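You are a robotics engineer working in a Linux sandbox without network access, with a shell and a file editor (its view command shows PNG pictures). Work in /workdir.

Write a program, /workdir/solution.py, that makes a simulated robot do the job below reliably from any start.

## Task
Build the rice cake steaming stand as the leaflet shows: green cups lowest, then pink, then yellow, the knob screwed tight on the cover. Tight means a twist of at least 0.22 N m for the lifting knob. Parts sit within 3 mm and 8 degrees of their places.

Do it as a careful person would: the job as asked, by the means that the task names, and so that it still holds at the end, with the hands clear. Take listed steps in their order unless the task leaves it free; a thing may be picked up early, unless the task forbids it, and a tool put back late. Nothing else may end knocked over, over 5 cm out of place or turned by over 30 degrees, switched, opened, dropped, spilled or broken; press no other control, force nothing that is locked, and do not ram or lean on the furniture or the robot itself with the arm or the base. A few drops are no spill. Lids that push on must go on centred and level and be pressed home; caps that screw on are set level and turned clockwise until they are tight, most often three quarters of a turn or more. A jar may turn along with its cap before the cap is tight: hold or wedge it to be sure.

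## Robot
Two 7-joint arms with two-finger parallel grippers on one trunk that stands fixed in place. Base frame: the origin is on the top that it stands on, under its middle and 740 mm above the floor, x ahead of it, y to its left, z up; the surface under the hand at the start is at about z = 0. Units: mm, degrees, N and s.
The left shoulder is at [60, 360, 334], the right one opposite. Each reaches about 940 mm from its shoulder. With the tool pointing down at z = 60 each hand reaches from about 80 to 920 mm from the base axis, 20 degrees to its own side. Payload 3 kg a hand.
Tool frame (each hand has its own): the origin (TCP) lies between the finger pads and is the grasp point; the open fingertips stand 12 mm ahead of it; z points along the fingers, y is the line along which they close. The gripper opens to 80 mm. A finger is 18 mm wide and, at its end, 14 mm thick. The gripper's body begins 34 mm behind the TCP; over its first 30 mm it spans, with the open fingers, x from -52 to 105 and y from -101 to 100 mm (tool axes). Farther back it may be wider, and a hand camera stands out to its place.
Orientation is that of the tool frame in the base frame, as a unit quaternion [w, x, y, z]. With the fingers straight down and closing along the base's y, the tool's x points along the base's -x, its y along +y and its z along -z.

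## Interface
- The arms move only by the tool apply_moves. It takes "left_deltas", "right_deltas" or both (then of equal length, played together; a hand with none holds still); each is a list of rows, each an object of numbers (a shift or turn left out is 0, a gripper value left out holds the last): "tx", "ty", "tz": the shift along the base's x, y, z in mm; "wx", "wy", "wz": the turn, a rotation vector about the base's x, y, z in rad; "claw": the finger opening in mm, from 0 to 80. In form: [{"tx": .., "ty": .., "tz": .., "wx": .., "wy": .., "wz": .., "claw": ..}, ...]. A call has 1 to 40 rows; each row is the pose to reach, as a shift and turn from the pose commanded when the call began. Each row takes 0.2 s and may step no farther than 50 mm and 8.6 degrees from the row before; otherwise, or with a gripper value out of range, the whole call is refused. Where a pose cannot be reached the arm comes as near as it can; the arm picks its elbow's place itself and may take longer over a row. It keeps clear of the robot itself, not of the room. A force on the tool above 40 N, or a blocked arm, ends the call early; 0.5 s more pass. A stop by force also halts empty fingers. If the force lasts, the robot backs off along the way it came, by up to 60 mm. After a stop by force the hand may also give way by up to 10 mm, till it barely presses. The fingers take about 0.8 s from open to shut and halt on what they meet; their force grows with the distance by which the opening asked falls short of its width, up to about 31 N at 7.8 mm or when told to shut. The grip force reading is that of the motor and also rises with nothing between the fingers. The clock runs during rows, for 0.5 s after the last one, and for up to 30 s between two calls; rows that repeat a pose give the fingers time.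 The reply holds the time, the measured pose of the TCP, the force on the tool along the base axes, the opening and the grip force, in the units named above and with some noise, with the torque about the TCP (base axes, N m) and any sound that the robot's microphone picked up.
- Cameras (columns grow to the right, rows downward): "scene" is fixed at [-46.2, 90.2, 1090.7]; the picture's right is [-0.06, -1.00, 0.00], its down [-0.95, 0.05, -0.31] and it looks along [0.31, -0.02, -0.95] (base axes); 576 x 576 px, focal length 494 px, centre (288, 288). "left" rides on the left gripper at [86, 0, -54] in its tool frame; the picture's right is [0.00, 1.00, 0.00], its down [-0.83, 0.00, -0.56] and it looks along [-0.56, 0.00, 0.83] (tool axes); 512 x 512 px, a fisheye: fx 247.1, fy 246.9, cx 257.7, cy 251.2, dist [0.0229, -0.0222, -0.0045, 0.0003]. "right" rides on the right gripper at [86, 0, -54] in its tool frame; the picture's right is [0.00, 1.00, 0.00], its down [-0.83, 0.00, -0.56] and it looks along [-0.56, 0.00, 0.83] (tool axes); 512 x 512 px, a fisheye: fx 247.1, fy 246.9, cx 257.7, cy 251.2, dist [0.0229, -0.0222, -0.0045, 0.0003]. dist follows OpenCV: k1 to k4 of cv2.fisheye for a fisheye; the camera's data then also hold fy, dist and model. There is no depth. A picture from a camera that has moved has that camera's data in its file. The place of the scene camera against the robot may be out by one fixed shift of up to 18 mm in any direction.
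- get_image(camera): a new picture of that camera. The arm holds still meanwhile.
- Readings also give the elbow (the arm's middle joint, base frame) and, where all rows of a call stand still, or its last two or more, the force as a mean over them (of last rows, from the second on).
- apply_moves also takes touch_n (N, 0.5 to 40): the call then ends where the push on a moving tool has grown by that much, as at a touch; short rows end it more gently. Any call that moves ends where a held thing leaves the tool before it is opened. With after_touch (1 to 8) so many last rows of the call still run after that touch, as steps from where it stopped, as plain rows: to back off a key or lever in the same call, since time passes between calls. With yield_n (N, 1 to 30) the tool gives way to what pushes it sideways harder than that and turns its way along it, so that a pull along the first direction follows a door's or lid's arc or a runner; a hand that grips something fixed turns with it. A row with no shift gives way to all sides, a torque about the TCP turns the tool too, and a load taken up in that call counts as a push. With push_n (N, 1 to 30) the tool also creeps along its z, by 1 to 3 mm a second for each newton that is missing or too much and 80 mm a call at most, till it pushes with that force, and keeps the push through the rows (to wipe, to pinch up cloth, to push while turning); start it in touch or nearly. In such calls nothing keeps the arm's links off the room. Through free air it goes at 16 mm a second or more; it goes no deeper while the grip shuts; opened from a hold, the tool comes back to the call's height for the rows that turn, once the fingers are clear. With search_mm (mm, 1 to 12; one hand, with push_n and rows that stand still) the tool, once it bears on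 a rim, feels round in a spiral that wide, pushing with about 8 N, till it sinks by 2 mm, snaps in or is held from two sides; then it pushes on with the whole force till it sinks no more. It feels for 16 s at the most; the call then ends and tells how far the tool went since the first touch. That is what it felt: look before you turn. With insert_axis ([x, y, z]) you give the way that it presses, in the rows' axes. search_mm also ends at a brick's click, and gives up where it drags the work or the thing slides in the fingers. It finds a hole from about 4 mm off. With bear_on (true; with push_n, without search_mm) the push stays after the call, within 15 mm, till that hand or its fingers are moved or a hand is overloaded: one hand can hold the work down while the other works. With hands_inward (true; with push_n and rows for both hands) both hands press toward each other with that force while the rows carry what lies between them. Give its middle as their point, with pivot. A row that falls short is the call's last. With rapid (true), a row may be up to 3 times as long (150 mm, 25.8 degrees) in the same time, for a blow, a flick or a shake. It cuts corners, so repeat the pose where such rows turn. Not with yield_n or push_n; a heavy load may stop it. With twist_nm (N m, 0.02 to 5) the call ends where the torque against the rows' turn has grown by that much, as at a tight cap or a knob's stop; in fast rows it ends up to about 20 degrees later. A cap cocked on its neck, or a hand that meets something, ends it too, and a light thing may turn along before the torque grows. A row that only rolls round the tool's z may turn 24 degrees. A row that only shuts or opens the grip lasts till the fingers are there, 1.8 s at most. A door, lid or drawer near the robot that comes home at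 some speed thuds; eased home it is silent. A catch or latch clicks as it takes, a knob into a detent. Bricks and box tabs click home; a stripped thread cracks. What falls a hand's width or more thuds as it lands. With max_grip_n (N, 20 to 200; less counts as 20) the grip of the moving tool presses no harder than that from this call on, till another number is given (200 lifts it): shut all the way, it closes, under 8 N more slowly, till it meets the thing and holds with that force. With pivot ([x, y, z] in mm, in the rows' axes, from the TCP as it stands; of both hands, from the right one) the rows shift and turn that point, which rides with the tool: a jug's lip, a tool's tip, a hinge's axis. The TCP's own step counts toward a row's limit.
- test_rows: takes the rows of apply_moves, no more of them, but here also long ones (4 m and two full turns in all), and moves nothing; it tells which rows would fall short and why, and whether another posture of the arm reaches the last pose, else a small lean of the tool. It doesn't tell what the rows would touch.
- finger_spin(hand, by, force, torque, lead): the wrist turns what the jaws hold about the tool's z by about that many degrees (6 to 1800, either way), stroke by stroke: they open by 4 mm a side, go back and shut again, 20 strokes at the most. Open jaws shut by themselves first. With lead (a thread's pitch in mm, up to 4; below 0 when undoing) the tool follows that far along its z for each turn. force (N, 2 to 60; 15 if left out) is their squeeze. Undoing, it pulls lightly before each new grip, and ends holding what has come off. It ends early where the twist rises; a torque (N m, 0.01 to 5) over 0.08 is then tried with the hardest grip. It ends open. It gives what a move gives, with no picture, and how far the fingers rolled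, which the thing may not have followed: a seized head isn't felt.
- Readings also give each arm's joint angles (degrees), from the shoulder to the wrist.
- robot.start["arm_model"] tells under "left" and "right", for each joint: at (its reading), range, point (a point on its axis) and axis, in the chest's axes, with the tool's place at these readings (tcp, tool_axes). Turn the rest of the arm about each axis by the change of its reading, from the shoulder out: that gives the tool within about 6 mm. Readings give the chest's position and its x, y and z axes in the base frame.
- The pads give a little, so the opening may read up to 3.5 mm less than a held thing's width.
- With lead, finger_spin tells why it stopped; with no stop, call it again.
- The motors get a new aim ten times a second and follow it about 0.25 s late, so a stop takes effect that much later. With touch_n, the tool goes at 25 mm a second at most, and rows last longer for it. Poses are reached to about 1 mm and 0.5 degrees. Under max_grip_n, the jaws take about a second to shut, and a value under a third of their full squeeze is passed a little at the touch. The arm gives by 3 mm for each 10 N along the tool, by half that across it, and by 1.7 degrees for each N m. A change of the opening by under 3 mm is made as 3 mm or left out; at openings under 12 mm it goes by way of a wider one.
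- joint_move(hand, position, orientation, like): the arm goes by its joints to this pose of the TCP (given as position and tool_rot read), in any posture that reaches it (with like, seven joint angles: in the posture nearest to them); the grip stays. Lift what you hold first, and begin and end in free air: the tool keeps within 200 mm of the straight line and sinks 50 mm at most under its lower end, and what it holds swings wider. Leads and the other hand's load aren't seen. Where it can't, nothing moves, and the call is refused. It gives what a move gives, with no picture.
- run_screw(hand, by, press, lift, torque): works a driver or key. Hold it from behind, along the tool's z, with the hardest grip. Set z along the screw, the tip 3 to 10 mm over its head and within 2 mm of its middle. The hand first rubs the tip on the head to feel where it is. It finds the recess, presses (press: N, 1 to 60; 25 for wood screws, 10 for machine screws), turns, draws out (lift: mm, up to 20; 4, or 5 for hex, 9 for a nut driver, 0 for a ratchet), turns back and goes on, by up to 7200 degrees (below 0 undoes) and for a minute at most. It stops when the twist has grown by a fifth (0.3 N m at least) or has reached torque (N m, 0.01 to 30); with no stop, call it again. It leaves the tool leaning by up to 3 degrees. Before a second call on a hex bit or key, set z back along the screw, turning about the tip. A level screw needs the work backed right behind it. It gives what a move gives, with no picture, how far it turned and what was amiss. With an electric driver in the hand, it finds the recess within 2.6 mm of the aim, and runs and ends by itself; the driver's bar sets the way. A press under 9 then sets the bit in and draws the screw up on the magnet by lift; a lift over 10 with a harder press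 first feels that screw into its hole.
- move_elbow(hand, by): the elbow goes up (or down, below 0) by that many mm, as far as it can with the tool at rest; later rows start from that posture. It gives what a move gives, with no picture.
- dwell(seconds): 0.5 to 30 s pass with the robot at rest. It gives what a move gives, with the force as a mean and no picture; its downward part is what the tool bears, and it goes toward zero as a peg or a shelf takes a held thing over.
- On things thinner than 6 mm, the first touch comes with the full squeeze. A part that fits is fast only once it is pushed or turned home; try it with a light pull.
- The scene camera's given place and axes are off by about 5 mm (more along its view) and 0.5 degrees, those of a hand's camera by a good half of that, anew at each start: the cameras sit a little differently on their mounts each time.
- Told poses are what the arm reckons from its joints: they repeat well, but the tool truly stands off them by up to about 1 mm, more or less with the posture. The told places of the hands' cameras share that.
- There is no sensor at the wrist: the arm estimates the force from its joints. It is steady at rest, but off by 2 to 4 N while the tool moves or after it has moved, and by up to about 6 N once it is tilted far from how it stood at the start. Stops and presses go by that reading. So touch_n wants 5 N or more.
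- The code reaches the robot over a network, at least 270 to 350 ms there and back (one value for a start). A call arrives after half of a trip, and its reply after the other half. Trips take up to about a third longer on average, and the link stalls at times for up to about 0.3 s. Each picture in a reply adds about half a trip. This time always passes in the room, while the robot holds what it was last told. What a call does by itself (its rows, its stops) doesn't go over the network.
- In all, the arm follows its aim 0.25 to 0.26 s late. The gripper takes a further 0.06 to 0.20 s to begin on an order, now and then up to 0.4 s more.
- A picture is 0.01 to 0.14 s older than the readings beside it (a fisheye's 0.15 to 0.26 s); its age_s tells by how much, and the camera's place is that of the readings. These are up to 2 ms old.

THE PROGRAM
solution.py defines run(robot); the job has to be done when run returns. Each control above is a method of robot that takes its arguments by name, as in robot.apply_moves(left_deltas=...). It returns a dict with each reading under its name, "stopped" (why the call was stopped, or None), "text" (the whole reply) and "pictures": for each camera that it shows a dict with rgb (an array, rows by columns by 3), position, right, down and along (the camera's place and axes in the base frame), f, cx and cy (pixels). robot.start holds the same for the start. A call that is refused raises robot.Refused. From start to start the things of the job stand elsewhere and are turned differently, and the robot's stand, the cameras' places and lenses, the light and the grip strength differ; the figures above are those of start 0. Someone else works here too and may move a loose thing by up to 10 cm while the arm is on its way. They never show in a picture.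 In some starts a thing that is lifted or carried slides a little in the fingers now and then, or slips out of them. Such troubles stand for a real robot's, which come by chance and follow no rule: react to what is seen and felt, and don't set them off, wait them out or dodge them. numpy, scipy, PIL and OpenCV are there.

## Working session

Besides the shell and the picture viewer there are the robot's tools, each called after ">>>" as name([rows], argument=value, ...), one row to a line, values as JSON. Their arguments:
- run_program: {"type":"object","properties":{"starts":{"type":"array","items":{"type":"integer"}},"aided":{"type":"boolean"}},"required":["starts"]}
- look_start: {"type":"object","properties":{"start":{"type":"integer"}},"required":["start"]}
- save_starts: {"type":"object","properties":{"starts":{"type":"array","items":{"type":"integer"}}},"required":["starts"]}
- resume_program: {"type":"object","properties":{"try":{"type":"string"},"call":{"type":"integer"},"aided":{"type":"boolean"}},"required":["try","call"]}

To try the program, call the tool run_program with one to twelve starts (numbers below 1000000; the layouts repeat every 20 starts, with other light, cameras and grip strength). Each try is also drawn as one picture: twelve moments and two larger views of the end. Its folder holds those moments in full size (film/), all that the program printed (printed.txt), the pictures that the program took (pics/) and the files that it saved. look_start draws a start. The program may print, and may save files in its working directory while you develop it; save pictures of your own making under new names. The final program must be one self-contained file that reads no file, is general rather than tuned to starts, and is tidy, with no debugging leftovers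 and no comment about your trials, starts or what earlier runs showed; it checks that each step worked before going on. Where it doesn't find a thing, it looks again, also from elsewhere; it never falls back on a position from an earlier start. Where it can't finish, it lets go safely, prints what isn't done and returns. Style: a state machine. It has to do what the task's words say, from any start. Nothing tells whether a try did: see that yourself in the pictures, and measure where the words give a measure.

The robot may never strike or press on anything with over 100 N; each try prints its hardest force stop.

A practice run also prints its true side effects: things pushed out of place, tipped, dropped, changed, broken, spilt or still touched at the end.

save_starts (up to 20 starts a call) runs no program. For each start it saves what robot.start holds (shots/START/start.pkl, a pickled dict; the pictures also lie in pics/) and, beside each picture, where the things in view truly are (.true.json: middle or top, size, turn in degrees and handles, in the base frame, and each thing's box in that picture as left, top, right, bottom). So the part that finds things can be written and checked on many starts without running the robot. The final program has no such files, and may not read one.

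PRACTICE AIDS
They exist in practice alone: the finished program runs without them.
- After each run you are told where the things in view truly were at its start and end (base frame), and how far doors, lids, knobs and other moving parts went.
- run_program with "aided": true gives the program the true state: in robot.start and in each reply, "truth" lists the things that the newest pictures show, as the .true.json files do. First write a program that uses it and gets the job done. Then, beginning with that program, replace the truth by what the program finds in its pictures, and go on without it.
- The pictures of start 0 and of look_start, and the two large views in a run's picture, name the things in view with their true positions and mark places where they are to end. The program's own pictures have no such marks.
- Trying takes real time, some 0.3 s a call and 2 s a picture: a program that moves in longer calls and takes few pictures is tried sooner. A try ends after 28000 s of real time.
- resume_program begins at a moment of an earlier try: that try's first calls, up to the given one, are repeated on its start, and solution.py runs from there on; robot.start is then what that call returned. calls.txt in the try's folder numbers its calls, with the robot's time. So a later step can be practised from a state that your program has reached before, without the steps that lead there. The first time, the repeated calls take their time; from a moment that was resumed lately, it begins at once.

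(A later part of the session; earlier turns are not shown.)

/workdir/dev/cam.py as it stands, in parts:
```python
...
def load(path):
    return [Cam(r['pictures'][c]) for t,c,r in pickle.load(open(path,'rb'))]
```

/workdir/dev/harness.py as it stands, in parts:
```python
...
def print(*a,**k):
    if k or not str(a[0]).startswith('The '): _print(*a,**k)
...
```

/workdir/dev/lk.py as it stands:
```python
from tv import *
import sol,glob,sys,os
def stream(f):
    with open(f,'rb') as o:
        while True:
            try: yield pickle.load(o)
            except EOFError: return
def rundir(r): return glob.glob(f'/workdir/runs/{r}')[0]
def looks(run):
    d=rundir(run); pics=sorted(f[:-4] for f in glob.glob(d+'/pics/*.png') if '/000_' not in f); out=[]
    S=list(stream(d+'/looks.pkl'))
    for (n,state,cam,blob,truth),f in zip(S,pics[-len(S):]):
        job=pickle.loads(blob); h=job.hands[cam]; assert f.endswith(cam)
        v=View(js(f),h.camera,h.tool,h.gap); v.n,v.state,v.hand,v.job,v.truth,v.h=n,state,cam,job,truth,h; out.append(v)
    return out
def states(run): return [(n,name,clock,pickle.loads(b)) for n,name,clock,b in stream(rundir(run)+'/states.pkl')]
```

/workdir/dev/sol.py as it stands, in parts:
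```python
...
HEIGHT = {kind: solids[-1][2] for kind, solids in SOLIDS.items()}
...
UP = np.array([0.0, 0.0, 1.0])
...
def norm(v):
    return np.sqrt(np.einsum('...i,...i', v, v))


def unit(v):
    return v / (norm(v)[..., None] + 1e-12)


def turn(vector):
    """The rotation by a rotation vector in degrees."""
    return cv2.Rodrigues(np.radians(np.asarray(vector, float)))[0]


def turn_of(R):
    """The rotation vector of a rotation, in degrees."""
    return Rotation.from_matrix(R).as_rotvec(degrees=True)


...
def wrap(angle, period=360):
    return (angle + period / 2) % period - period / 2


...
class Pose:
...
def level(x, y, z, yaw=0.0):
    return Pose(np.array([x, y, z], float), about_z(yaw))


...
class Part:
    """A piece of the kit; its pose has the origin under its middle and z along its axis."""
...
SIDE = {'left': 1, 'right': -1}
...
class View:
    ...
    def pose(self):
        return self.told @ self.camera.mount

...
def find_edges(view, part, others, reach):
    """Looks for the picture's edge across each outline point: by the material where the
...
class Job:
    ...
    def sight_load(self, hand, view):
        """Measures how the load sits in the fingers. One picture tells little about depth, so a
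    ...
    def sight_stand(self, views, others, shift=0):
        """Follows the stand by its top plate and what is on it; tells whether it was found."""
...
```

>>> run_program(starts=[0,1,2,3,4,5,6,7,8,9], aided=true)

```text
start 0: the program ran to its end; ended at 972 s after 522 calls; force stops 0; side effects: none; picture: runs/024_start0/film.png
truly, at the start (base frame, mm): steaming tier middle [237.0, 472.0, 36.0], turned 118.0 degrees; green cake cup middle [378.0, -92.0, 29.0], turned -105.0 degrees; green cake cup middle [300.0, -92.0, 29.0], turned -91.0 degrees; green cake cup middle [373.0, -264.0, 29.0], turned -146.0 degrees; green cake cup middle [300.0, -22.0, 29.0], turned -12.0 degrees; steaming tier middle [514.0, 481.0, 36.0], turned 32.0 degrees; pink cake cup middle [455.0, -35.0, 29.0], turned -90.0 degrees; pink cake cup middle [187.0, 44.0, 15.0], turned -175.0 degrees; pink cake cup middle [474.0, -97.0, 29.0], turned 84.0 degrees; pink cake cup middle [459.0, -344.0, 15.0], turned 64.0 degrees; steaming tier middle [295.0, 268.0, 36.0], turned -90.0 degrees; yellow cake cup middle [222.0, -109.0, 29.0], turned 70.0 degrees; yellow cake cup middle [465.0, -223.0, 29.0], turned -60.0 degrees; yellow cake cup middle [381.0, -20.0, 29.0], turned 43.0 degrees; yellow cake cup middle [370.0, -191.0, 29.0], turned -90.0 degrees; drip cover middle [552.0, 220.0, 23.0], turned -30.0 degrees
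truly, at the end (base frame, mm): steaming tier middle [307.0, 103.0, 146.0], turned -95.0 degrees; green cake cup middle [345.0, 133.0, 42.0], turned -23.0 degrees; green cake cup middle [337.0, 66.0, 42.0], turned -147.0 degrees; steaming tier middle [307.0, 103.0, 102.0], turned -4.0 degrees; pink cake cup middle [338.0, 68.0, 86.0], turned -131.0 degrees; pink cake cup middle [343.0, 136.0, 86.0], turned -115.0 degrees; steaming tier middle [307.0, 103.0, 58.0], turned -96.0 degrees; yellow cake cup middle [338.0, 67.0, 130.0], turned 100.0 degrees; yellow cake cup middle [269.0, 72.0, 130.0], turned 121.0 degrees; drip cover middle [307.0, 103.0, 179.0], turned -96.0 degrees; lifting knob middle [307.0, 103.0, 203.0], turned 120.0 degrees; snake plant middle [610.0, -640.0, 250.0], turned -60.0 degrees
Setback: something slipped out of the right hand.
Setback: the tier did not go over the rod.
Setback: the cup did not go into its seat.
Setback: the cup did not go into its seat.
Setback: the cup did not go into its seat.
calls 521 clock 971.7 real 1416 cpu 51 step 18

start 1: the program ran to its end; ended at 657 s after 370 calls; force stops 0; side effects: none; picture: runs/024_start1/film.png
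truly, at the start (base frame, mm): steaming tier middle [251.0, 447.0, 36.0], turned 29.0 degrees; green cake cup middle [505.0, -399.0, 15.0], turned -160.0 degrees; green cake cup middle [323.0, -135.0, 29.0], turned 143.0 degrees; green cake cup middle [496.0, -257.0, 29.0], turned -154.0 degrees; green cake cup middle [233.0, -354.0, 29.0], turned -146.0 degrees; steaming tier middle [495.0, 458.0, 36.0], turned 155.0 degrees; pink cake cup middle [430.0, -55.0, 29.0], turned -16.0 degrees; pink cake cup middle [189.0, -104.0, 15.0], turned -15.0 degrees; pink cake cup middle [373.0, -412.0, 15.0], turned -173.0 degrees; pink cake cup middle [455.0, -163.0, 29.0], turned -90.0 degrees; steaming tier middle [295.0, 218.0, 36.0], turned -90.0 degrees; yellow cake cup middle [245.0, -271.0, 29.0], turned -165.0 degrees; yellow cake cup middle [385.0, -298.0, 29.0], turned -46.0 degrees; yellow cake cup middle [503.0, -73.0, 29.0], turned -101.0 degrees; yellow cake cup middle [346.0, -224.0, 29.0], turned -73.0 degrees; drip cover middle [494.0, 221.0, 25.0], turned -113.0 degrees
truly, at the end (base frame, mm): steaming tier middle [305.0, 49.0, 146.0], turned 180.0 degrees; green cake cup middle [272.0, 86.0, 42.0], turned -100.0 degrees; green cake cup middle [339.0, 83.0, 42.0], turned 20.0 degrees; steaming tier middle [305.0, 50.0, 102.0], turned 92.0 degrees; pink cake cup middle [271.0, 83.0, 86.0], turned 154.0 degrees; pink cake cup middle [337.0, 84.0, 86.0], turned 21.0 degrees; pink cake cup middle [341.0, 16.0, 86.0], turned -166.0 degrees; pink cake cup middle [273.0, 15.0, 86.0], turned -23.0 degrees; steaming tier middle [304.0, 51.0, 58.0], turned -91.0 degrees; yellow cake cup middle [245.0, -271.0, 29.0], turned -165.0 degrees; yellow cake cup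 middle [385.0, -298.0, 29.0], turned -46.0 degrees; yellow cake cup middle [272.0, 83.0, 130.0], turned -102.0 degrees; yellow cake cup middle [411.0, -136.0, 29.0], turned -139.0 degrees; drip cover middle [494.0, 221.0, 25.0], turned -113.0 degrees; lifting knob middle [517.0, 68.0, 28.0], turned 41.0 degrees; snake plant middle [610.0, -690.0, 250.0], turned -60.0 degrees
Setback: the part does not sit in its place.
Setback: the cup did not go into its seat.
Setback: the cup did not go into its seat.
Setback: the cup did not go into its seat.
Setback: the cup did not go into its seat.
Setback: the cup did not go into its seat.
Setback: the cup did not go into its seat.
Setback: the cup did not go into its seat.
Setback: the cup did not go into its seat.
Setback: the cup did not go into its seat.
Not done: yellow cup, yellow cup, yellow cup, yellow cup, cover, knob, tightening the knob
calls 369 clock 656.9 real 686 cpu 41 step 12

start 2: the program ran to its end; ended at 896 s after 464 calls; force stops 0; side effects: none; picture: runs/024_start2/film.png
truly, at the start (base frame, mm): steaming tier middle [243.0, 320.0, 36.0], turned 79.0 degrees; green cake cup middle [391.0, -211.0, 29.0], turned 97.0 degrees; green cake cup middle [191.0, -107.0, 15.0], turned -162.0 degrees; green cake cup middle [459.0, -487.0, 16.0], turned 7.0 degrees; green cake cup middle [209.0, -480.0, 16.0], turned -69.0 degrees; steaming tier middle [533.0, 352.0, 36.0], turned 127.0 degrees; pink cake cup middle [510.0, -292.0, 29.0], turned 11.0 degrees; pink cake cup middle [266.0, -194.0, 29.0], turned 144.0 degrees; pink cake cup middle [362.0, -446.0, 29.0], turned 51.0 degrees; pink cake cup middle [454.0, -119.0, 29.0], turned -163.0 degrees; steaming tier middle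 [295.0, 118.0, 36.0], turned -90.0 degrees; yellow cake cup middle [293.0, -278.0, 29.0], turned -147.0 degrees; yellow cake cup middle [460.0, -395.0, 29.0], turned -75.0 degrees; yellow cake cup middle [442.0, -327.0, 29.0], turned -66.0 degrees; yellow cake cup middle [341.0, -355.0, 29.0], turned -159.0 degrees; drip cover middle [504.0, 116.0, 25.0], turned 89.0 degrees
truly, at the end (base frame, mm): steaming tier middle [305.0, -50.0, 146.0], turned 90.0 degrees; green cake cup middle [272.0, -83.0, 42.0], turned -19.0 degrees; green cake cup middle [339.0, -83.0, 42.0], turned 42.0 degrees; steaming tier middle [305.0, -49.0, 102.0], turned 91.0 degrees; pink cake cup middle [340.0, -82.0, 86.0], turned 149.0 degrees; pink cake cup middle [272.0, -84.0, 86.0], turned 60.0 degrees; steaming tier middle [305.0, -49.0, 58.0], turned -90.0 degrees; drip cover middle [305.0, -49.0, 179.0], turned 88.0 degrees; glazed planter middle [620.0, 700.0, 85.0], turned -90.0 degrees
calls 464 clock 895.9 real 1320 cpu 44 step 18

start 3: the program ran to its end; ended at 1290 s after 679 calls; force stops 0; side effects: none; picture: runs/024_start3/film.png
truly, at the start (base frame, mm): steaming tier middle [279.0, 385.0, 36.0], turned -176.0 degrees; green cake cup middle [370.0, -163.0, 29.0], turned -90.0 degrees; green cake cup middle [232.0, -67.0, 29.0], turned -88.0 degrees; green cake cup middle [509.0, -251.0, 29.0], turned 90.0 degrees; green cake cup middle [197.0, -279.0, 16.0], turned 41.0 degrees; steaming tier middle [464.0, 348.0, 36.0], turned 84.0 degrees; pink cake cup middle [455.0, -85.0, 29.0], turned -90.0 degrees; pink cake cup middle [198.0, -186.0, 16.0], turned 170.0 degrees; pink cake cup middle [409.0, -403.0, 15.0], turned -84.0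 degrees; pink cake cup middle [431.0, -163.0, 29.0], turned -94.0 degrees; steaming tier middle [295.0, 218.0, 36.0], turned -90.0 degrees; yellow cake cup middle [200.0, -354.0, 19.0], turned -17.0 degrees; yellow cake cup middle [479.0, -308.0, 29.0], turned -173.0 degrees; yellow cake cup middle [370.0, -85.0, 29.0], turned -90.0 degrees; yellow cake cup middle [372.0, -278.0, 29.0], turned 71.0 degrees; drip cover middle [503.0, 174.0, 25.0], turned 6.0 degrees
truly, at the end (base frame, mm): steaming tier middle [305.0, 50.0, 146.0], turned 2.0 degrees; green cake cup middle [340.0, 83.0, 42.0], turned -17.0 degrees; green cake cup middle [271.0, 18.0, 42.0], turned 143.0 degrees; green cake cup middle [339.0, 16.0, 42.0], turned -78.0 degrees; steaming tier middle [305.0, 50.0, 102.0], turned 90.0 degrees; pink cake cup middle [271.0, 17.0, 86.0], turned -154.0 degrees; steaming tier middle [305.0, 50.0, 58.0], turned -90.0 degrees; yellow cake cup middle [272.0, 16.0, 130.0], turned 163.0 degrees; drip cover middle [305.0, 50.0, 179.0], turned -1.0 degrees; lifting knob middle [557.0, 46.0, 17.0], turned 94.0 degrees; snake plant middle [610.0, -690.0, 250.0], turned -60.0 degrees
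Setback: something slipped out of the right hand.
Setback: the knob is not where it was.
Setback: the knob is not where it was.
Setback: the knob is not where it was.
Setback: the knob is not where it was.
Setback: the knob is not where it was.
Setback: the knob is not where it was.
Setback: the knob is not where it was.
Setback: the knob is not where it was.
Setback: the knob is not where it was.
Setback: the knob is not where it was.
Not done: knob, tightening the knob
calls 678 clock 1290.0 real 1189 cpu 92 step 17

start 4: the program ran to its end; ended at 1519 s after 777 calls; force stops 0; side effects: none; picture: runs/024_start4/film.png
truly, at the start (base frame, mm): steaming tier middle [250.0, 441.0, 36.0], turned -49.0 degrees; green cake cup middle [392.0, -146.0, 29.0], turned -123.0 degrees; green cake cup middle [193.0, -58.0, 19.0], turned -48.0 degrees; green cake cup middle [503.0, -387.0, 16.0], turned 82.0 degrees; green cake cup middle [197.0, -272.0, 16.0], turned -109.0 degrees; steaming tier middle [544.0, 407.0, 35.0], turned 13.0 degrees; pink cake cup middle [395.0, -389.0, 16.0], turned -165.0 degrees; pink cake cup middle [273.0, -288.0, 29.0], turned 11.0 degrees; pink cake cup middle [390.0, -68.0, 29.0], turned 174.0 degrees; pink cake cup middle [455.0, -163.0, 29.0], turned -90.0 degrees; steaming tier middle [223.0, 202.0, 36.0], turned 3.0 degrees; yellow cake cup middle [235.0, -388.0, 19.0], turned 105.0 degrees; yellow cake cup middle [455.0, -319.0, 29.0], turned -90.0 degrees; yellow cake cup middle [514.0, -129.0, 29.0], turned 91.0 degrees; yellow cake cup middle [370.0, -241.0, 29.0], turned -90.0 degrees; drip cover middle [492.0, 189.0, 25.0], turned 173.0 degrees
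truly, at the end (base frame, mm): steaming tier middle [305.0, 56.0, 147.0], turned 177.0 degrees; green cake cup middle [105.0, 90.0, 15.0], turned -4.0 degrees; green cake cup middle [339.0, 87.0, 50.0], turned -175.0 degrees; steaming tier middle [305.0, 55.0, 102.0], turned -3.0 degrees; pink cake cup middle [336.0, 21.0, 86.0], turned -127.0 degrees; pink cake cup middle [272.0, 89.0, 87.0], turned 31.0 degrees; pink cake cup middle [341.0, 87.0, 86.0], turned -106.0 degrees; steaming tier middle [305.0, 56.0, 58.0], turned -3.0 degrees; yellow cake cup middle [235.0, -388.0, 19.0], turned 105.0 degrees; yellow cake cup middle [271.0, 24.0, 131.0], turned -175.0 degrees; yellow cake cup middle [274.0, 90.0, 131.0], turned -3.0 degrees; yellow cake cup middle [342.0, 88.0, 131.0], turned -88.0 degrees; drip cover middle [492.0, 189.0, 25.0], turned 173.0 degrees; lifting knob middle [501.0, 29.0, 28.0], turned -47.0 degrees; snake plant middle [610.0, -690.0, 250.0], turned -60.0 degrees
Setback: something slipped out of the left hand.
Setback: something slipped out of the left hand.
Setback: something slipped out of the right hand.
Setback: the cup did not go into its seat.
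Setback: the cup did not go into its seat.
Setback: the part does not sit in its place.
Setback: no yellow cup can be reached.
Setback: no yellow cup can be reached.
Setback: no yellow cup can be reached.
Setback: no yellow cup can be reached.
Setback: no yellow cup can be reached.
Setback: no yellow cup can be reached.
Setback: no yellow cup can be reached.
Setback: no yellow cup can be reached.
Setback: no yellow cup can be reached.
Setback: no yellow cup can be reached.
Setback: no yellow cup can be reached.
Setback: no yellow cup can be reached.
Setback: no yellow cup can be reached.
Not done: yellow cup, cover, knob, tightening the knob
calls 776 clock 1518.7 real 1328 cpu 119 step 15

start 5: the program ran to its end; ended at 1301 s after 653 calls; force stops 0; side effects: none; picture: runs/024_start5/film.png
truly, at the start (base frame, mm): steaming tier middle [210.0, 239.0, 35.0], turned -155.0 degrees; green cake cup middle [350.0, -276.0, 29.0], turned 5.0 degrees; green cake cup middle [198.0, -173.0, 16.0], turned 45.0 degrees; green cake cup middle [356.0, -606.0, 15.0], turned -70.0 degrees; green cake cup middle [182.0, -275.0, 21.0], turned 88.0 degrees; steaming tier middle [453.0, 280.0, 35.0], turned -87.0 degrees; pink cake cup middle [455.0, -285.0, 29.0], turned -90.0 degrees; pink cake cup middle [294.0, -507.0, 29.0], turned 141.0 degrees; pink cake cup middle [415.0, -370.0, 29.0], turned 85.0 degrees; pink cake cup middle [499.0, -357.0, 29.0], turned 46.0 degrees; steaming tier middle [265.0, 34.0, 36.0], turned 179.0 degrees; yellow cake cup middle [192.0, -490.0, 19.0], turned 141.0 degrees; yellow cake cup middle [494.0, -454.0, 29.0], turned -154.0 degrees; yellow cake cup middle [471.0, -561.0, 29.0], turned -115.0 degrees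; yellow cake cup middle [347.0, -426.0, 29.0], turned -10.0 degrees; drip cover middle [527.0, 27.0, 25.0], turned 180.0 degrees
truly, at the end (base frame, mm): steaming tier middle [306.0, -154.0, 146.0], turned 166.0 degrees; green cake cup middle [282.0, -113.0, 42.0], turned 86.0 degrees; steaming tier middle [306.0, -154.0, 102.0], turned 164.0 degrees; pink cake cup middle [282.0, -113.0, 86.0], turned 118.0 degrees; steaming tier middle [306.0, -154.0, 58.0], turned 165.0 degrees; yellow cake cup middle [281.0, -114.0, 130.0], turned -151.0 degrees; drip cover middle [306.0, -154.0, 179.0], turned 164.0 degrees; lifting knob middle [306.0, -154.0, 203.0], turned 70.0 degrees
Setback: the right arm finds no clear way.
Setback: the right arm finds no clear way.
Setback: the tier is not where it was.
Setback: the part does not sit in its place.
Setback: the yellow cup is not where it was.
calls 653 clock 1301.2 real 1709 cpu 139 step 18

start 6: the program ran to its end; ended at 986 s after 503 calls; force stops 0; side effects: none; picture: runs/024_start6/film.png
truly, at the start (base frame, mm): steaming tier middle [278.0, 452.0, 36.0], turned 86.0 degrees; green cake cup middle [475.0, 37.0, 29.0], turned 160.0 degrees; green cake cup middle [198.0, 19.0, 16.0], turned -124.0 degrees; green cake cup middle [502.0, -194.0, 29.0], turned -169.0 degrees; green cake cup middle [219.0, -257.0, 29.0], turned 101.0 degrees; steaming tier middle [528.0, 458.0, 36.0], turned 107.0 degrees; pink cake cup middle [434.0, -52.0, 29.0], turned -178.0 degrees; pink cake cup middle [307.0, -169.0, 29.0], turned 78.0 degrees; pink cake cup middle [370.0, -269.0, 29.0], turned -90.0 degrees; pink cake cup middle [404.0, -367.0, 15.0], turned -122.0 degrees; steaming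 tier middle [218.0, 270.0, 36.0], turned -99.0 degrees; yellow cake cup middle [238.0, -53.0, 29.0], turned 2.0 degrees; yellow cake cup middle [502.0, -309.0, 29.0], turned 30.0 degrees; yellow cake cup middle [350.0, -35.0, 29.0], turned 150.0 degrees; yellow cake cup middle [370.0, -191.0, 29.0], turned -90.0 degrees; drip cover middle [496.0, 273.0, 25.0], turned 178.0 degrees
truly, at the end (base frame, mm): steaming tier middle [305.0, 100.0, 146.0], turned -91.0 degrees; green cake cup middle [270.0, 68.0, 42.0], turned -127.0 degrees; green cake cup middle [339.0, 66.0, 42.0], turned -24.0 degrees; steaming tier middle [305.0, 101.0, 58.0], turned 0.0 degrees; pink cake cup middle [339.0, 133.0, 86.0], turned 110.0 degrees; pink cake cup middle [270.0, 68.0, 86.0], turned 109.0 degrees; pink cake cup middle [338.0, 65.0, 86.0], turned -149.0 degrees; steaming tier middle [304.0, 100.0, 102.0], turned 178.0 degrees; yellow cake cup middle [339.0, 65.0, 130.0], turned 15.0 degrees; yellow cake cup middle [269.0, 68.0, 130.0], turned 22.0 degrees; yellow cake cup middle [339.0, 134.0, 130.0], turned -84.0 degrees; drip cover middle [304.0, 100.0, 179.0], turned 176.0 degrees; lifting knob middle [304.0, 101.0, 203.0], turned -165.0 degrees; snake plant middle [610.0, -640.0, 250.0], turned -60.0 degrees
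Setback: the yellow cup is not where it was.
calls 502 clock 985.4 real 1387 cpu 61 step 18

start 7: the program ran to its end; ended at 472 s after 209 calls; force stops 0; side effects: none; picture: runs/024_start7/film.png
truly, at the start (base frame, mm): steaming tier middle [204.0, 608.0, 34.0], turned -116.0 degrees; green cake cup middle [429.0, 26.0, 29.0], turned 47.0 degrees; green cake cup middle [187.0, 179.0, 15.0], turned 155.0 degrees; green cake cup middle [370.0, -185.0, 19.0], turned 120.0 degrees; green cake cup middle [283.0, -189.0, 20.0], turned -180.0 degrees; steaming tier middle [529.0, 596.0, 36.0], turned -12.0 degrees; pink cake cup middle [373.0, 134.0, 29.0], turned 37.0 degrees; pink cake cup middle [198.0, -150.0, 16.0], turned -156.0 degrees; pink cake cup middle [474.0, -197.0, 15.0], turned 10.0 degrees; pink cake cup middle [460.0, 96.0, 29.0], turned 86.0 degrees; steaming tier middle [295.0, 418.0, 36.0], turned -90.0 degrees; yellow cake cup middle [232.0, 28.0, 29.0], turned -96.0 degrees; yellow cake cup middle [435.0, -60.0, 29.0], turned -104.0 degrees; yellow cake cup middle [457.0, 187.0, 29.0], turned 56.0 degrees; yellow cake cup middle [370.0, -41.0, 29.0], turned -90.0 degrees; drip cover middle [457.0, 418.0, 25.0], turned -90.0 degrees
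truly, at the end (base frame, mm): steaming tier middle [305.0, 249.0, 102.0], turned -177.0 degrees; green cake cup middle [271.0, 216.0, 42.0], turned 90.0 degrees; green cake cup middle [338.0, 283.0, 42.0], turned -136.0 degrees; green cake cup middle [339.0, 215.0, 42.0], turned -15.0 degrees; green cake cup middle [272.0, 283.0, 42.0], turned 160.0 degrees; steaming tier middle [305.0, 249.0, 58.0], turned -90.0 degrees; pink cake cup middle [270.0, 280.0, 86.0], turned 148.0 degrees; pink cake cup middle [198.0, -150.0, 16.0], turned -156.0 degrees; pink cake cup middle [474.0, -197.0, 15.0], turned 10.0 degrees; pink cake cup middle [460.0, 96.0, 29.0], turned 86.0 degrees; steaming tier middle [295.0, 418.0, 36.0], turned -90.0 degrees; yellow cake cup middle [232.0, 28.0, 29.0], turned -96.0 degrees; yellow cake cup middle [435.0, -60.0, 29.0], turned -104.0 degrees; yellow cake cup middle [457.0, 187.0, 29.0], turned 56.0 degrees; yellow cake cup middle [370.0, -41.0, 29.0], turned -90.0 degrees; drip cover middle [457.0, 418.0, 25.0], turned -90.0 degrees
Setback: the right arm finds no clear way.
Setback: the right arm finds no clear way.
Setback: the right arm finds no clear way.
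Setback: the right arm finds no clear way.
Setback: the left arm finds no clear way.
Setback: the left arm finds no clear way.
Setback: the left arm finds no clear way.
Setback: the left arm finds no clear way.
Setback: the left arm finds no clear way.
Setback: the left arm finds no clear way.
Setback: the left arm finds no clear way.
Setback: the left arm finds no clear way.
Setback: the left arm finds no clear way.
Setback: the left arm finds no clear way.
Setback: the left arm finds no clear way.
Setback: the left arm finds no clear way.
Setback: the left arm finds no clear way.
Setback: the left arm finds no clear way.
Setback: the left arm finds no clear way.
Setback: the left arm finds no clear way.
Not done: pink cup, pink cup, pink cup, tier, yellow cup, yellow cup, yellow cup, yellow cup, cover, knob, tightening the knob
calls 209 clock 471.6 real 798 cpu 377 step 8

start 8: the program ran to its end; ended at 163 s after 91 calls; force stops 0; side effects: none; picture: runs/024_start8/film.png
truly, at the start (base frame, mm): steaming tier middle [295.0, 287.0, 36.0], turned -90.0 degrees; green cake cup middle [467.0, -507.0, 15.0], turned -29.0 degrees; green cake cup middle [228.0, -176.0, 29.0], turned 12.0 degrees; green cake cup middle [455.0, -341.0, 29.0], turned -90.0 degrees; green cake cup middle [308.0, -400.0, 29.0], turned -123.0 degrees; steaming tier middle [546.0, 272.0, 34.0], turned 171.0 degrees; pink cake cup middle [464.0, -163.0, 29.0], turned -45.0 degrees; pink cake cup middle [192.0, -400.0, 15.0], turned -17.0 degrees; pink cake cup middle [380.0, -458.0, 29.0], turned 38.0 degrees; pink cake cup middle [488.0, -255.0, 29.0], turned -122.0 degrees; steaming tier middle [295.0, 118.0, 36.0], turned -90.0 degrees; yellow cake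 cup middle [250.0, -330.0, 29.0], turned 108.0 degrees; yellow cake cup middle [389.0, -378.0, 29.0], turned 36.0 degrees; yellow cake cup middle [348.0, -208.0, 29.0], turned -179.0 degrees; yellow cake cup middle [386.0, -289.0, 29.0], turned 96.0 degrees; drip cover middle [517.0, 90.0, 25.0], turned -86.0 degrees
truly, at the end (base frame, mm): steaming tier middle [295.0, 287.0, 36.0], turned -90.0 degrees; green cake cup middle [467.0, -507.0, 15.0], turned -29.0 degrees; green cake cup middle [228.0, -176.0, 29.0], turned 12.0 degrees; green cake cup middle [455.0, -341.0, 29.0], turned -90.0 degrees; green cake cup middle [308.0, -400.0, 29.0], turned -123.0 degrees; steaming tier middle [546.0, 272.0, 34.0], turned 171.0 degrees; pink cake cup middle [464.0, -163.0, 29.0], turned -45.0 degrees; pink cake cup middle [192.0, -400.0, 15.0], turned -17.0 degrees; pink cake cup middle [380.0, -458.0, 29.0], turned 38.0 degrees; pink cake cup middle [488.0, -255.0, 29.0], turned -122.0 degrees; steaming tier middle [295.0, 118.0, 36.0], turned -90.0 degrees; yellow cake cup middle [250.0, -330.0, 29.0], turned 108.0 degrees; yellow cake cup middle [389.0, -378.0, 29.0], turned 36.0 degrees; yellow cake cup middle [348.0, -208.0, 29.0], turned -179.0 degrees; yellow cake cup middle [386.0, -289.0, 29.0], turned 96.0 degrees; drip cover middle [517.0, 90.0, 25.0], turned -86.0 degrees
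Setback: the base is not in sight.
Setback: the base is not in sight.
Setback: the base is not in sight.
Setback: the base is not in sight.
Setback: the base is not in sight.
Setback: the base is not in sight.
Setback: the base is not in sight.
Setback: the base is not in sight.
Setback: the base is not in sight.
Setback: the base is not in sight.
Not done: base, tier, green cup, green cup, green cup, green cup, tier, pink cup, pink cup, pink cup, pink cup, tier, yellow cup, yellow cup, yellow cup, yellow cup, cover, knob, tightening the knob
calls 91 clock 162.9 real 104 cpu 8 step 0

start 9: the program ran to its end; ended at 472 s after 249 calls; force stops 0; side effects: none; picture: runs/024_start9/film.png
truly, at the start (base frame, mm): steaming tier middle [233.0, 343.0, 36.0], turned 70.0 degrees; green cake cup middle [396.0, -493.0, 15.0], turned -50.0 degrees; green cake cup middle [199.0, -189.0, 19.0], turned -112.0 degrees; green cake cup middle [462.0, -307.0, 29.0], turned 127.0 degrees; green cake cup middle [223.0, -433.0, 29.0], turned -25.0 degrees; steaming tier middle [457.0, 287.0, 36.0], turned -90.0 degrees; pink cake cup middle [485.0, -163.0, 29.0], turned 57.0 degrees; pink cake cup middle [196.0, -265.0, 19.0], turned -6.0 degrees; pink cake cup middle [370.0, -419.0, 29.0], turned -90.0 degrees; pink cake cup middle [383.0, -252.0, 29.0], turned -20.0 degrees; steaming tier middle [295.0, 118.0, 36.0], turned -90.0 degrees; yellow cake cup middle [304.0, -277.0, 29.0], turned 159.0 degrees; yellow cake cup middle [487.0, -462.0, 29.0], turned 167.0 degrees; yellow cake cup middle [387.0, -154.0, 29.0], turned -99.0 degrees; yellow cake cup middle [385.0, -329.0, 29.0], turned 57.0 degrees; drip cover middle [551.0, 69.0, 23.0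], turned -30.0 degrees
truly, at the end (base frame, mm): steaming tier middle [233.0, 343.0, 36.0], turned 70.0 degrees; green cake cup middle [338.0, -85.0, 42.0], turned -18.0 degrees; green cake cup middle [199.0, -189.0, 19.0], turned -112.0 degrees; green cake cup middle [271.0, -83.0, 42.0], turned -117.0 degrees; green cake cup middle [373.0, 117.0, 29.0], turned -41.0 degrees; steaming tier middle [457.0, 287.0, 36.0], turned -90.0 degrees; pink cake cup middle [485.0, -163.0, 29.0], turned 57.0 degrees; pink cake cup middle [196.0, -265.0, 19.0], turned -6.0 degrees; pink cake cup middle [370.0, -419.0, 29.0], turned -90.0 degrees; pink cake cup middle [383.0, -252.0, 29.0], turned -20.0 degrees; steaming tier middle [306.0, -51.0, 58.0], turned -92.0 degrees; yellow cake cup middle [304.0, -277.0, 29.0], turned 159.0 degrees; yellow cake cup middle [487.0, -462.0, 29.0], turned 167.0 degrees; yellow cake cup middle [387.0, -154.0, 29.0], turned -99.0 degrees; yellow cake cup middle [385.0, -329.0, 29.0], turned 57.0 degrees; drip cover middle [551.0, 69.0, 23.0], turned -30.0 degrees
Setback: the green cup is not where it was.
Setback: something slipped out of the left hand.
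Setback: the cup did not go into its seat.
Setback: the cup did not go into its seat.
Setback: the cup did not go into its seat.
Setback: the cup did not go into its seat.
Setback: the cup did not go into its seat.
Setback: the cup did not go into its seat.
Setback: the cup did not go into its seat.
Setback: the cup did not go into its seat.
Not done: green cup, green cup, tier, pink cup, pink cup, pink cup, pink cup, tier, yellow cup, yellow cup, yellow cup, yellow cup, cover, knob, tightening the knob
calls 248 clock 471.9 real 462 cpu 43 step 4
```

```bash
cd /workdir/dev; cat sb; for s in 0 1 9; do echo == $s; W=175 ./sb 024_start$s "into its seat" 6 2 | sed -E 's/\(.... hand\).*//; s/\(..... hand\).*//'; done
```

```text
#!/bin/bash
# sb run pattern before [max]
./lg $1 | grep -m${4:-1} -B$3 "setback.*$2" | sed -E "s/stopped in row ([0-9]+) \(\w+ hand\): the force on the tool changed.*/STOP\1/; s/'//g; s/ T -?[0-9.]+//" | cut -c1-${W:-190}; echo
== 0
360 647s joint r [46,-2,13,154,-32,8,44] -> [273.8,64.5,186.1] [48,-2,12,153,-32,8,44] g 42.8 F [-0.2,-0.1,-0.7]
361 look right
    load yellow cup [10.7,0.2,25.6] t156.4 y-9.8 rod base [305.4,100.0,14.0] t0.0 y2.3 top tier [305.3,100.5,123.9] t0.4 y1.8
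--- seat @361 step 14
362 648s apply r {tx: -1.52,ty: 0.4,tz: -21.37,wx: 0.02,wy: -0.02,wz: -0.01} -> [271.2,64.6,164.7] [46,2,11,151,-54,6,64] g 42.8 F [0.1,0.5,-0.5]
363 651s apply r {tx: 1.08,ty: 0.3,tz: -17.97} -> [271.9,64.0,148.4] [47,6,8,149,-67,5,74] g 42.8 F [-0.9,-0.5,0.5] stopped in row 5 
!!! setback the cup did not go into its seat
--
365 654s joint r [49,-2,10,153,-40,7,51] -> [272.5,65.2,187.6] [46,-2,13,153,-40,7,51] g 42.8 F [0.4,0.2,-0.5]
366 look right
    load yellow cup [10.4,0.5,25.3] t156.5 y-9.6 rod base [305.5,100.5,14.0] t0.0 y2.3 top tier [305.4,100.9,123.9] t0.3 y2.1
--- seat @366 step 14
367 655s apply r {tx: 0.18,ty: -0.2,tz: -23.26,wx: -0.01} -> [272.2,64.7,163.9] [44,3,12,151,-55,6,64] g 42.8 F [-0.9,-0.1,-0.1]
368 658s apply r {tx: 0.48,ty: 0.3,tz: -17.56} -> [271.7,65.2,149.0] [45,6,11,149,-63,5,71] g 42.8 F [-2.1,-0.3,1.7] stopped in row 5 
!!! setback the cup did not go into its seat

== 1
315 582s joint r [30,17,39,121,-19,68,-188] -> [270.2,84.2,186.9] [30,17,39,122,-19,68,-188] g 41.9 F [0.9,-0.4,1.2] head pan,tilt: [8.6,59.8]
316 look right
    load yellow cup [11.1,0.3,25.7] t155.9 y-39.4 rod base [305.3,48.2,14.0] t0.0 y1.3 top tier [304.8,49.0,124.7] t0.1 y1.3
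--- seat @316 step 12
317 584s apply r {tx: -0.34,ty: -1.66,tz: -21.17,wx: -0.04,wy: 0.01} -> [269.7,82.8,166.1] [31,20,38,120,-21,69,-186] g 41.9 F [2.3,0.3,0.0] head pan,tilt: [
318 585s apply r {tx: 0.16,ty: -0.26,tz: -18.37} -> [270.6,83.0,159.8] [31,21,38,120,-21,68,-186] g 41.9 F [2.7,-0.6,2.1] head pan,tilt: [8.6,59.8] stopped in ro
!!! setback the cup did not go into its seat
--
320 588s joint r [31,17,38,120,-19,71,-188] -> [269.8,82.2,189.2] [30,18,39,120,-19,71,-188] g 41.9 F [2.0,-0.8,0.7] head pan,tilt: [8.6,59.8]
321 look right
    load yellow cup [11.4,0.6,25.9] t155.8 y-38.9 rod base [305.5,47.6,14.0] t0.0 y1.3 top tier [305.0,48.5,124.6] t0.1 y0.5
--- seat @321 step 12
322 590s apply r {tx: 0.55,ty: 0.21,tz: -23.33,wz: -0.02} -> [269.9,83.0,165.8] [31,20,38,120,-20,69,-186] g 41.9 F [0.9,0.1,-0.1] head pan,tilt: [8.6,59.8]
323 591s apply r {tx: 0.45,ty: -0.59,tz: -17.93} -> [270.7,82.8,159.6] [31,21,38,121,-21,68,-185] g 41.9 F [0.5,-0.2,0.5] head pan,tilt: [8.6,59.8] stopped in ro
!!! setback the cup did not go into its seat

== 9
195 385s joint l [105,14,-44,161,-12,-13,32] -> [272.1,-14.8,98.9] [105,14,-43,161,-10,-13,31] g 41.6 F [-0.5,-1.8,1.3] head pan,tilt: [-3.3,61.8]
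196 look left
    load green cup [10.1,0.4,25.1] t157.2 y-31.0 rod base [307.2,-48.5,14.0] t0.0 y-0.9 top tier [306.6,-50.0,35.8] t0.3 y-1.8
--- seat @196 step 4
197 387s apply l {tx: 0.95,ty: -0.17,tz: -22.87,wx: -0.01,wy: -0.01,wz: -0.01} -> [273.2,-14.9,76.2] [98,20,-37,160,-12,-18,33] g 41.6 F [-1.6,-0.9,-0.7] he
198 389s apply l {tx: -0.15,ty: -0.07,tz: -18.17} -> [272.5,-14.9,61.6] [96,23,-34,159,-13,-21,34] g 41.6 F [0.2,1.3,0.8] head pan,tilt: [-3.3,61.8] stopped in r
!!! setback the cup did not go into its seat
--
200 392s joint l [105,15,-43,161,-10,-14,30] -> [273.0,-14.6,99.0] [105,15,-43,161,-8,-14,28] g 41.6 F [-0.3,0.4,0.7] head pan,tilt: [-3.3,61.8]
201 look left
    load green cup [10.6,0.4,25.3] t156.1 y-30.1 rod base [306.7,-49.5,14.0] t0.0 y-0.9 top tier [306.0,-51.0,35.8] t0.3 y-3.0
--- seat @201 step 4
202 393s apply l {tx: 0.3,ty: -0.5,tz: -22.59,wx: -0.02,wy: -0.01,wz: -0.02} -> [273.5,-15.4,76.8] [97,20,-35,160,-12,-21,31] g 41.6 F [-1.0,-0.9,1.1] head
203 395s apply l {tx: -0.2,ty: 0.3,tz: -18.39,wx: 0.01} -> [272.3,-15.0,61.8] [94,24,-33,160,-12,-23,33] g 41.6 F [-3.6,0.5,1.5] head pan,tilt: [-3.3,61.8] stopp
!!! setback the cup did not go into its seat
```

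```bash
cd /workdir/dev; cat > t_rel.py <<'E'
from lk import *
import copy
def tru(v,part):
    c=[x for x in v.truth if (part.colour or {'tier':'tier','cover':'cover','knob':'knob','base':'foot'}[part.kind]) in x['name']]
    x=min(c,key=lambda x:norm(np.array(x['centre'])-part.middle),default=None)
    return x if x and norm(np.array(x['centre'])-part.middle)<15 else None
if __name__=='__main__':
  for run in sys.argv[1:]:
    L=looks(run); print(run,[f'{np.round(h.camera.mount.p,1)}' for h in L[-1].job.hands.values()]); o=[]
    for v in L:
        if v.state!='carry' or v.h.load.kind!='cup': continue
        job,h=v.job,v.h; prior=h.carried
        try: job.sight_load(h,v)
        except Setback: continue
        job.sight_stand([v],[*job.parts,h.carried]); c=h.carried; t=[p for p in job.stack if p.kind=='tier'][-1]
        a,b=tru(v,c),tru(v,t)
        if a and b:
            ea,eb=c.middle-a['centre'],t.middle-b['centre']; dy=wrap(t.pose.yaw-b['yaw'],90)
            seat=(c.pose.p-t.pose.p)*[1,1,0]; rel=ea-eb-np.cross(UP,seat)*np.radians(dy)
            o.append(f'{v.n}{v.hand[0]} cup{np.round(ea[:2],1)} pri{np.round((prior.middle-a["centre"])[:2],1)} tier{np.round(eb[:2],1)} yaw{dy:.1f} rel{norm(rel[:2]):.1f} t{c.pose.tilt:.0f}/{a["tilt"]:.0f}')
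    print(*[x for x in o if float(x.split('rel')[1].split()[0])>1.5 or 'all' in os.environ][:8],sep='\n'); print([x.split('rel')[1].split()[0] for x in o])
E
python3 t_rel.py 024_start0 024_start9 024_start1 024_start2 024_start3 024_start4 024_start5 024_start6 2>&1 | sed "s/'//g"
```

```text
024_start0 [[1.9 1.9 2.3], [ 1.5 -1.  12.2]]
120r cup[-0.4 -1.3] pri[-0.1 -1.2] tier[0.2 0.3] yaw-0.1 rel1.8 t0/0
341r cup[1.9 1.7] pri[1.6 2.3] tier[ 0.9 -0.7] yaw-0.8 rel2.8 t2/0
361r cup[-1.3 -1.3] pri[-1.  -1.3] tier[1.2 0.6] yaw0.8 rel3.3 t2/0
366r cup[-1.4 -1. ] pri[-1.3 -1.3] tier[0.3 1. ] yaw0.1 rel2.7 t0/2
371r cup[-2.  -0.9] pri[-1.8 -1. ] tier[0.9 1.1] yaw0.3 rel3.6 t0/2
376r cup[-1.1 -0.4] pri[-1.2 -0.3] tier[0.6 1.1] yaw-0.2 rel2.3 t1/1
[0.5, 0.7, 1.8, 1.3, 1.5, 0.5, 1.1, 0.3, 0.8, 2.8, 3.3, 2.7, 3.6, 2.3, 0.5]
024_start9 [[ 2.2  2.2 -1. ], [0.5 1.2 3.4]]
110l cup[-0.2 -0.8] pri[-0.2 -0.8] tier[0.6 0.8] yaw-0.4 rel2.0 t0/0
196l cup[-1.3  1.3] pri[-1.7  1.1] tier[ 1.5 -0.1] yaw-0.8 rel3.5 t1/0
201l cup[-1.5  1.5] pri[-1.3  1.5] tier[ 1.  -1.1] yaw-0.0 rel3.6 t1/1
206l cup[-1.6  1.1] pri[-1.6  0.9] tier[ 1. -1.] yaw-0.7 rel3.5 t0/2
211l cup[-1.1  1. ] pri[-1.3  0.8] tier[1.3 0.3] yaw-0.2 rel2.6 t0/2
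216l cup[-1.   1.2] pri[-1.   1.5] tier[1.2 0.2] yaw-0.1 rel2.5 t1/1
221l cup[-0.8  1.7] pri[-0.8  1.6] tier[1.  0.3] yaw-0.0 rel2.3 t1/2
226l cup[-1.2  0.6] pri[-1.1  0.9] tier[ 1.1 -0.9] yaw-0.0 rel2.7 t1/2
[2.0, 1.2, 3.5, 3.6, 3.5, 2.6, 2.5, 2.3, 2.7, 2.5]
024_start1 [[ 1.1  2.5 -2.1], [ 1.7  0.9 -1.1]]
141l cup[-0. -1.] pri[ 0.1 -0.6] tier[-1.1  1.2] yaw0.3 rel2.5 t1/0
180r cup[-0.2  0.4] pri[-0.3  0.4] tier[ 1.  -0.8] yaw-0.1 rel1.7 t1/0
[0.2, 0.6, 0.6, 2.5, 1.7, 1.4, 1.0, 1.0, 0.6, 0.5, 0.6, 0.6, 0.5, 1.0, 0.7, 0.4, 0.3, 0.6]
024_start2 [[ 1.4 -0.9  3.7], [ 1.2  2.7 -4.7]]
78l cup[ 0.9 -0.6] pri[ 0.7 -0.7] tier[0.7 0.7] yaw-0.9 rel1.9 t0/0
123l cup[1. 0.] pri[ 0.5 -0.2] tier[1.9 0.5] yaw-0.9 rel1.8 t1/0
320l cup[0.4 0.7] pri[-0.1  0.2] tier[2.5 0.1] yaw-0.9 rel2.7 t2/0
[1.9, 1.3, 1.8, 1.3, 0.4, 1.3, 0.3, 1.0, 1.0, 0.8, 2.7, 0.4]
024_start3 [[ 0.7 -0.5  3.2], [-1.3  1.5  3.2]]
212r cup[-0.6 -0.6] pri[-0.6 -0.4] tier[ 1.1 -0.1] yaw0.6 rel2.1 t4/0
301r cup[0.7 1.8] pri[0.7 1.6] tier[ 0.3 -0.1] yaw0.5 rel2.3 t2/1
318r cup[1.2 1.3] pri[0.9 1.2] tier[ 0.6 -0.5] yaw0.5 rel1.8 t2/0
389r cup[ 0.8 -1.1] pri[ 0.7 -0.9] tier[0.5 0.4] yaw0.2 rel1.6 t1/0
[0.9, 1.1, 1.5, 0.3, 0.9, 1.1, 2.1, 1.3, 2.3, 1.8, 1.2, 1.6]
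024_start4 [[-1.5 -0.7 -0.3], [ 1.1  2.2 -2.2]]
247r cup[0.3 0.4] pri[0.8 0.4] tier[-0.7 -0.8] yaw1.1 rel2.5 t1/1
264r cup[0.5 0.5] pri[-0.   0.9] tier[-0.2 -1.1] yaw-0.1 rel1.8 t1/1
328l cup[ 0.8 -0.7] pri[ 0.7 -0.7] tier[-0.6  1. ] yaw0.2 rel2.2 t1/1
373r cup[0.4 1.7] pri[0.5 1.6] tier[-1.  -0.6] yaw1.1 rel3.6 t1/0
410r cup[-0.6 -1.7] pri[-0.7 -1.2] tier[ 0.7 -0. ] yaw0.5 rel2.1 t1/0
415r cup[-0.8 -2.3] pri[-0.9 -2.4] tier[1.  0.5] yaw-0.3 rel3.4 t1/2
420r cup[-1.5 -1.7] pri[-1.5 -1.7] tier[0.8 0.3] yaw-0.3 rel3.1 t0/2
[1.3, 0.8, 0.9, 1.1, 2.5, 1.8, 1.5, 2.2, 3.6, 0.3, 2.1, 3.4, 3.1]
024_start5 [[-0.1  0.6 -2.7], [-0.2 -1.2  1.3]]
108l cup[ 0.  -0.7] pri[ 0.5 -0.6] tier[-0.9  0.1] yaw-0.5 rel1.6 t1/0
318r cup[ 1. -1.] pri[ 1.2 -0.7] tier[-0.6  0. ] yaw0.4 rel1.9 t0/0
436r cup[0.2 1.9] pri[-0.4  1.8] tier[ 0.5 -0.8] yaw0.0 rel2.7 t2/0
[1.6, 0.8, 1.5, 0.8, 0.6, 1.1, 1.9, 1.4, 1.1, 2.7, 1.5, 0.3]
024_start6 [[-0.8  1.  -1. ], [ 0.  -3.2  4.2]]

[0.4, 0.6, 1.1, 0.8, 0.2, 0.9, 1.0, 1.1, 0.5, 1.2, 1.1, 0.9]
```

```bash
cd /workdir/dev; cat > t_mount.py <<'E'
from lk import *
def tparts(v):
    P=[]
    for x in v.truth:
        k={'cup':'cup','tier':'tier','cover':'cover','foot':'base'}.get(x['name'].split()[-1])
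        if not k: continue
        c=np.array(x['centre'],float); z=c[2]-HEIGHT[k]/2
        p=Part(k,level(c[0],c[1],14 if abs(z-14)<1.1 else z,x['yaw']),x['name'].split()[0] if k=='cup' else ''); p.ok=x['tilt']<0.5 and abs(z-14)<1.1
        P.append(p)
    return P
def solve(V,cam,focal):
    fs=0; f0=[v.focal.copy() for v in V]
    for reach in (2.5,2.5,1.5,1.5,1.5):
        R=[];E=[]
        for v in V:
            for p in v.P:
                if not p.ok or norm(p.middle-v.pose.p)>400: continue
                pts,pl=find_edges(v,p,v.P,reach)
                if len(pts)<15: continue
                s=pts-v.pose.p; pl=pl*(v.focal[0]/norm(s))[:,None]
                a=v.pose.axis; th=np.arccos(unit(s)@a); rad=unit(unit(s)*np.cos(th)[:,None]-a)
                R.append(np.c_[-pl@v.pose.R,-np.radians(np.cross(s,pl))@v.pose.R,focal*(pl*rad).sum(1)*norm(s)*th*0.01]); E.append((pl*s).sum(1))
        R=np.concatenate(R);E=np.concatenate(E); ch=np.zeros(7)
        for _ in range(4):
            w=1/(1+((E+R@ch)/1.0)**2); ch=-np.linalg.solve((R.T*w)@R+1e-3*np.eye(7),(R.T*w)@E)
        cam.mount=cam.mount@Pose(ch[:3],turn(ch[3:6])); fs+=ch[6]
        for v,f in zip(V,f0): v.focal=f*(1+fs/100)
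    for v,f in zip(V,f0): v.focal=f
    return f'{np.round(cam.mount.p,1)}{np.round(turn_of(cam.mount.R),2)} f{fs:+.2f}% mad {np.median(abs(E)):.2f}'
if __name__=='__main__':
  for run in sys.argv[1:]:
    L=looks(run)
    for h in SIDE:
        cam=L[-1].job.hands[h].camera; V=[v for v in L if v.hand==h and v.state in('calibrate','survey','approach','inspect','orient')][:40]
        for v in V: v.camera=cam; v.P=tparts(v)
        m=cam.mount; print(run,h[0],f'{np.round(m.p,1)}{np.round(turn_of(m.R),2)}','|',solve(V,cam,0),'|',solve(V,cam,1))
E
python3 t_mount.py 024_start0 024_start9 024_start4 024_start2 024_start6 024_start5
```

```text
024_start0 l [1.9 1.9 2.3][-0.09  0.01  0.16] | [-0.1  0.8  1.3][-0.47  0.31  0.14] f+0.00% mad 0.44 | [-0.   0.6  2.2][-0.52  0.3   0.16] f-0.28% mad 0.45
024_start0 r [ 1.5 -1.  12.2][-0.08 -0.2   0.09] | [ 1.7  0.2 11.5][ 0.21 -0.29 -0.11] f+0.00% mad 0.46 | [ 1.7  0.2 11.7][ 0.2  -0.29 -0.11] f-0.11% mad 0.46
024_start9 l [ 2.2  2.2 -1. ][ 0.21 -0.04 -0.19] | [ 1.1  2.2 -2.5][ 0.24  0.09 -0.32] f+0.00% mad 0.29 | [ 1.1  2.5 -3.1][ 0.3   0.08 -0.3 ] f+0.28% mad 0.28
024_start9 r [0.5 1.2 3.4][-0.18 -0.02 -0.16] | [0.4 1.7 2.4][-0.12 -0.09 -0.22] f+0.00% mad 0.32 | [0.4 1.8 1.6][-0.11 -0.09 -0.21] f+0.25% mad 0.31
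024_start4 l [-1.5 -0.7 -0.3][ 0.15  0.2  -0.19] | [-1.2 -0.2 -0.7][ 0.21  0.   -0.11] f+0.00% mad 0.30 | [-1.2 -0.3 -0.4][ 0.19 -0.   -0.12] f-0.10% mad 0.30
024_start4 r [ 1.1  2.2 -2.2][-0.23  0.03 -0.3 ] | [ 0.7  3.4 -3.1][-0.06  0.1  -0.42] f+0.00% mad 0.41 | [ 0.7  3.4 -3.3][-0.05  0.1  -0.42] f+0.06% mad 0.41
024_start2 l [ 1.4 -0.9  3.7][ 0.14 -0.06  0.32] | [ 0.1 -0.7  3.9][0.24 0.12 0.25] f+0.00% mad 0.37 | [ 0.  -0.8  4.3][0.21 0.13 0.26] f-0.19% mad 0.36
024_start2 r [ 1.2  2.7 -4.7][ 0.16  0.27 -0.08] | [ 1.3  2.4 -5. ][ 0.04  0.22 -0.13] f+0.00% mad 0.35 | [ 1.3  2.4 -4.7][ 0.03  0.22 -0.13] f-0.07% mad 0.34
024_start6 l [-0.8  1.  -1. ][ 0.1  -0.27  0.06] | [ 0.2  0.5 -1. ][ 0.15 -0.42  0.03] f+0.00% mad 0.35 | [ 0.1  0.3 -1.1][ 0.12 -0.42  0.03] f-0.01% mad 0.34
024_start6 r [ 0.  -3.2  4.2][ 0.15 -0.24  0.03] | [ 0.4 -2.9  4. ][ 0.16 -0.36  0.03] f+0.00% mad 0.36 | [ 0.4 -2.9  3.6][ 0.17 -0.37  0.03] f+0.16% mad 0.36
024_start5 l [-0.1  0.6 -2.7][ 0.11 -0.02  0.19] | [ 0.7  0.7 -3.7][ 0.03 -0.08  0.09] f+0.00% mad 0.35 | [ 0.6  0.8 -4.6][ 0.06 -0.05  0.09] f+0.32% mad 0.33
024_start5 r [-0.2 -1.2  1.3][-0.04 -0.05 -0.03] | [-1.5  0.2  0.7][ 0.24  0.12 -0.28] f+0.00% mad 0.45 | [-1.5  0.3  0.2][ 0.26  0.13 -0.28] f+0.17% mad 0.45
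```

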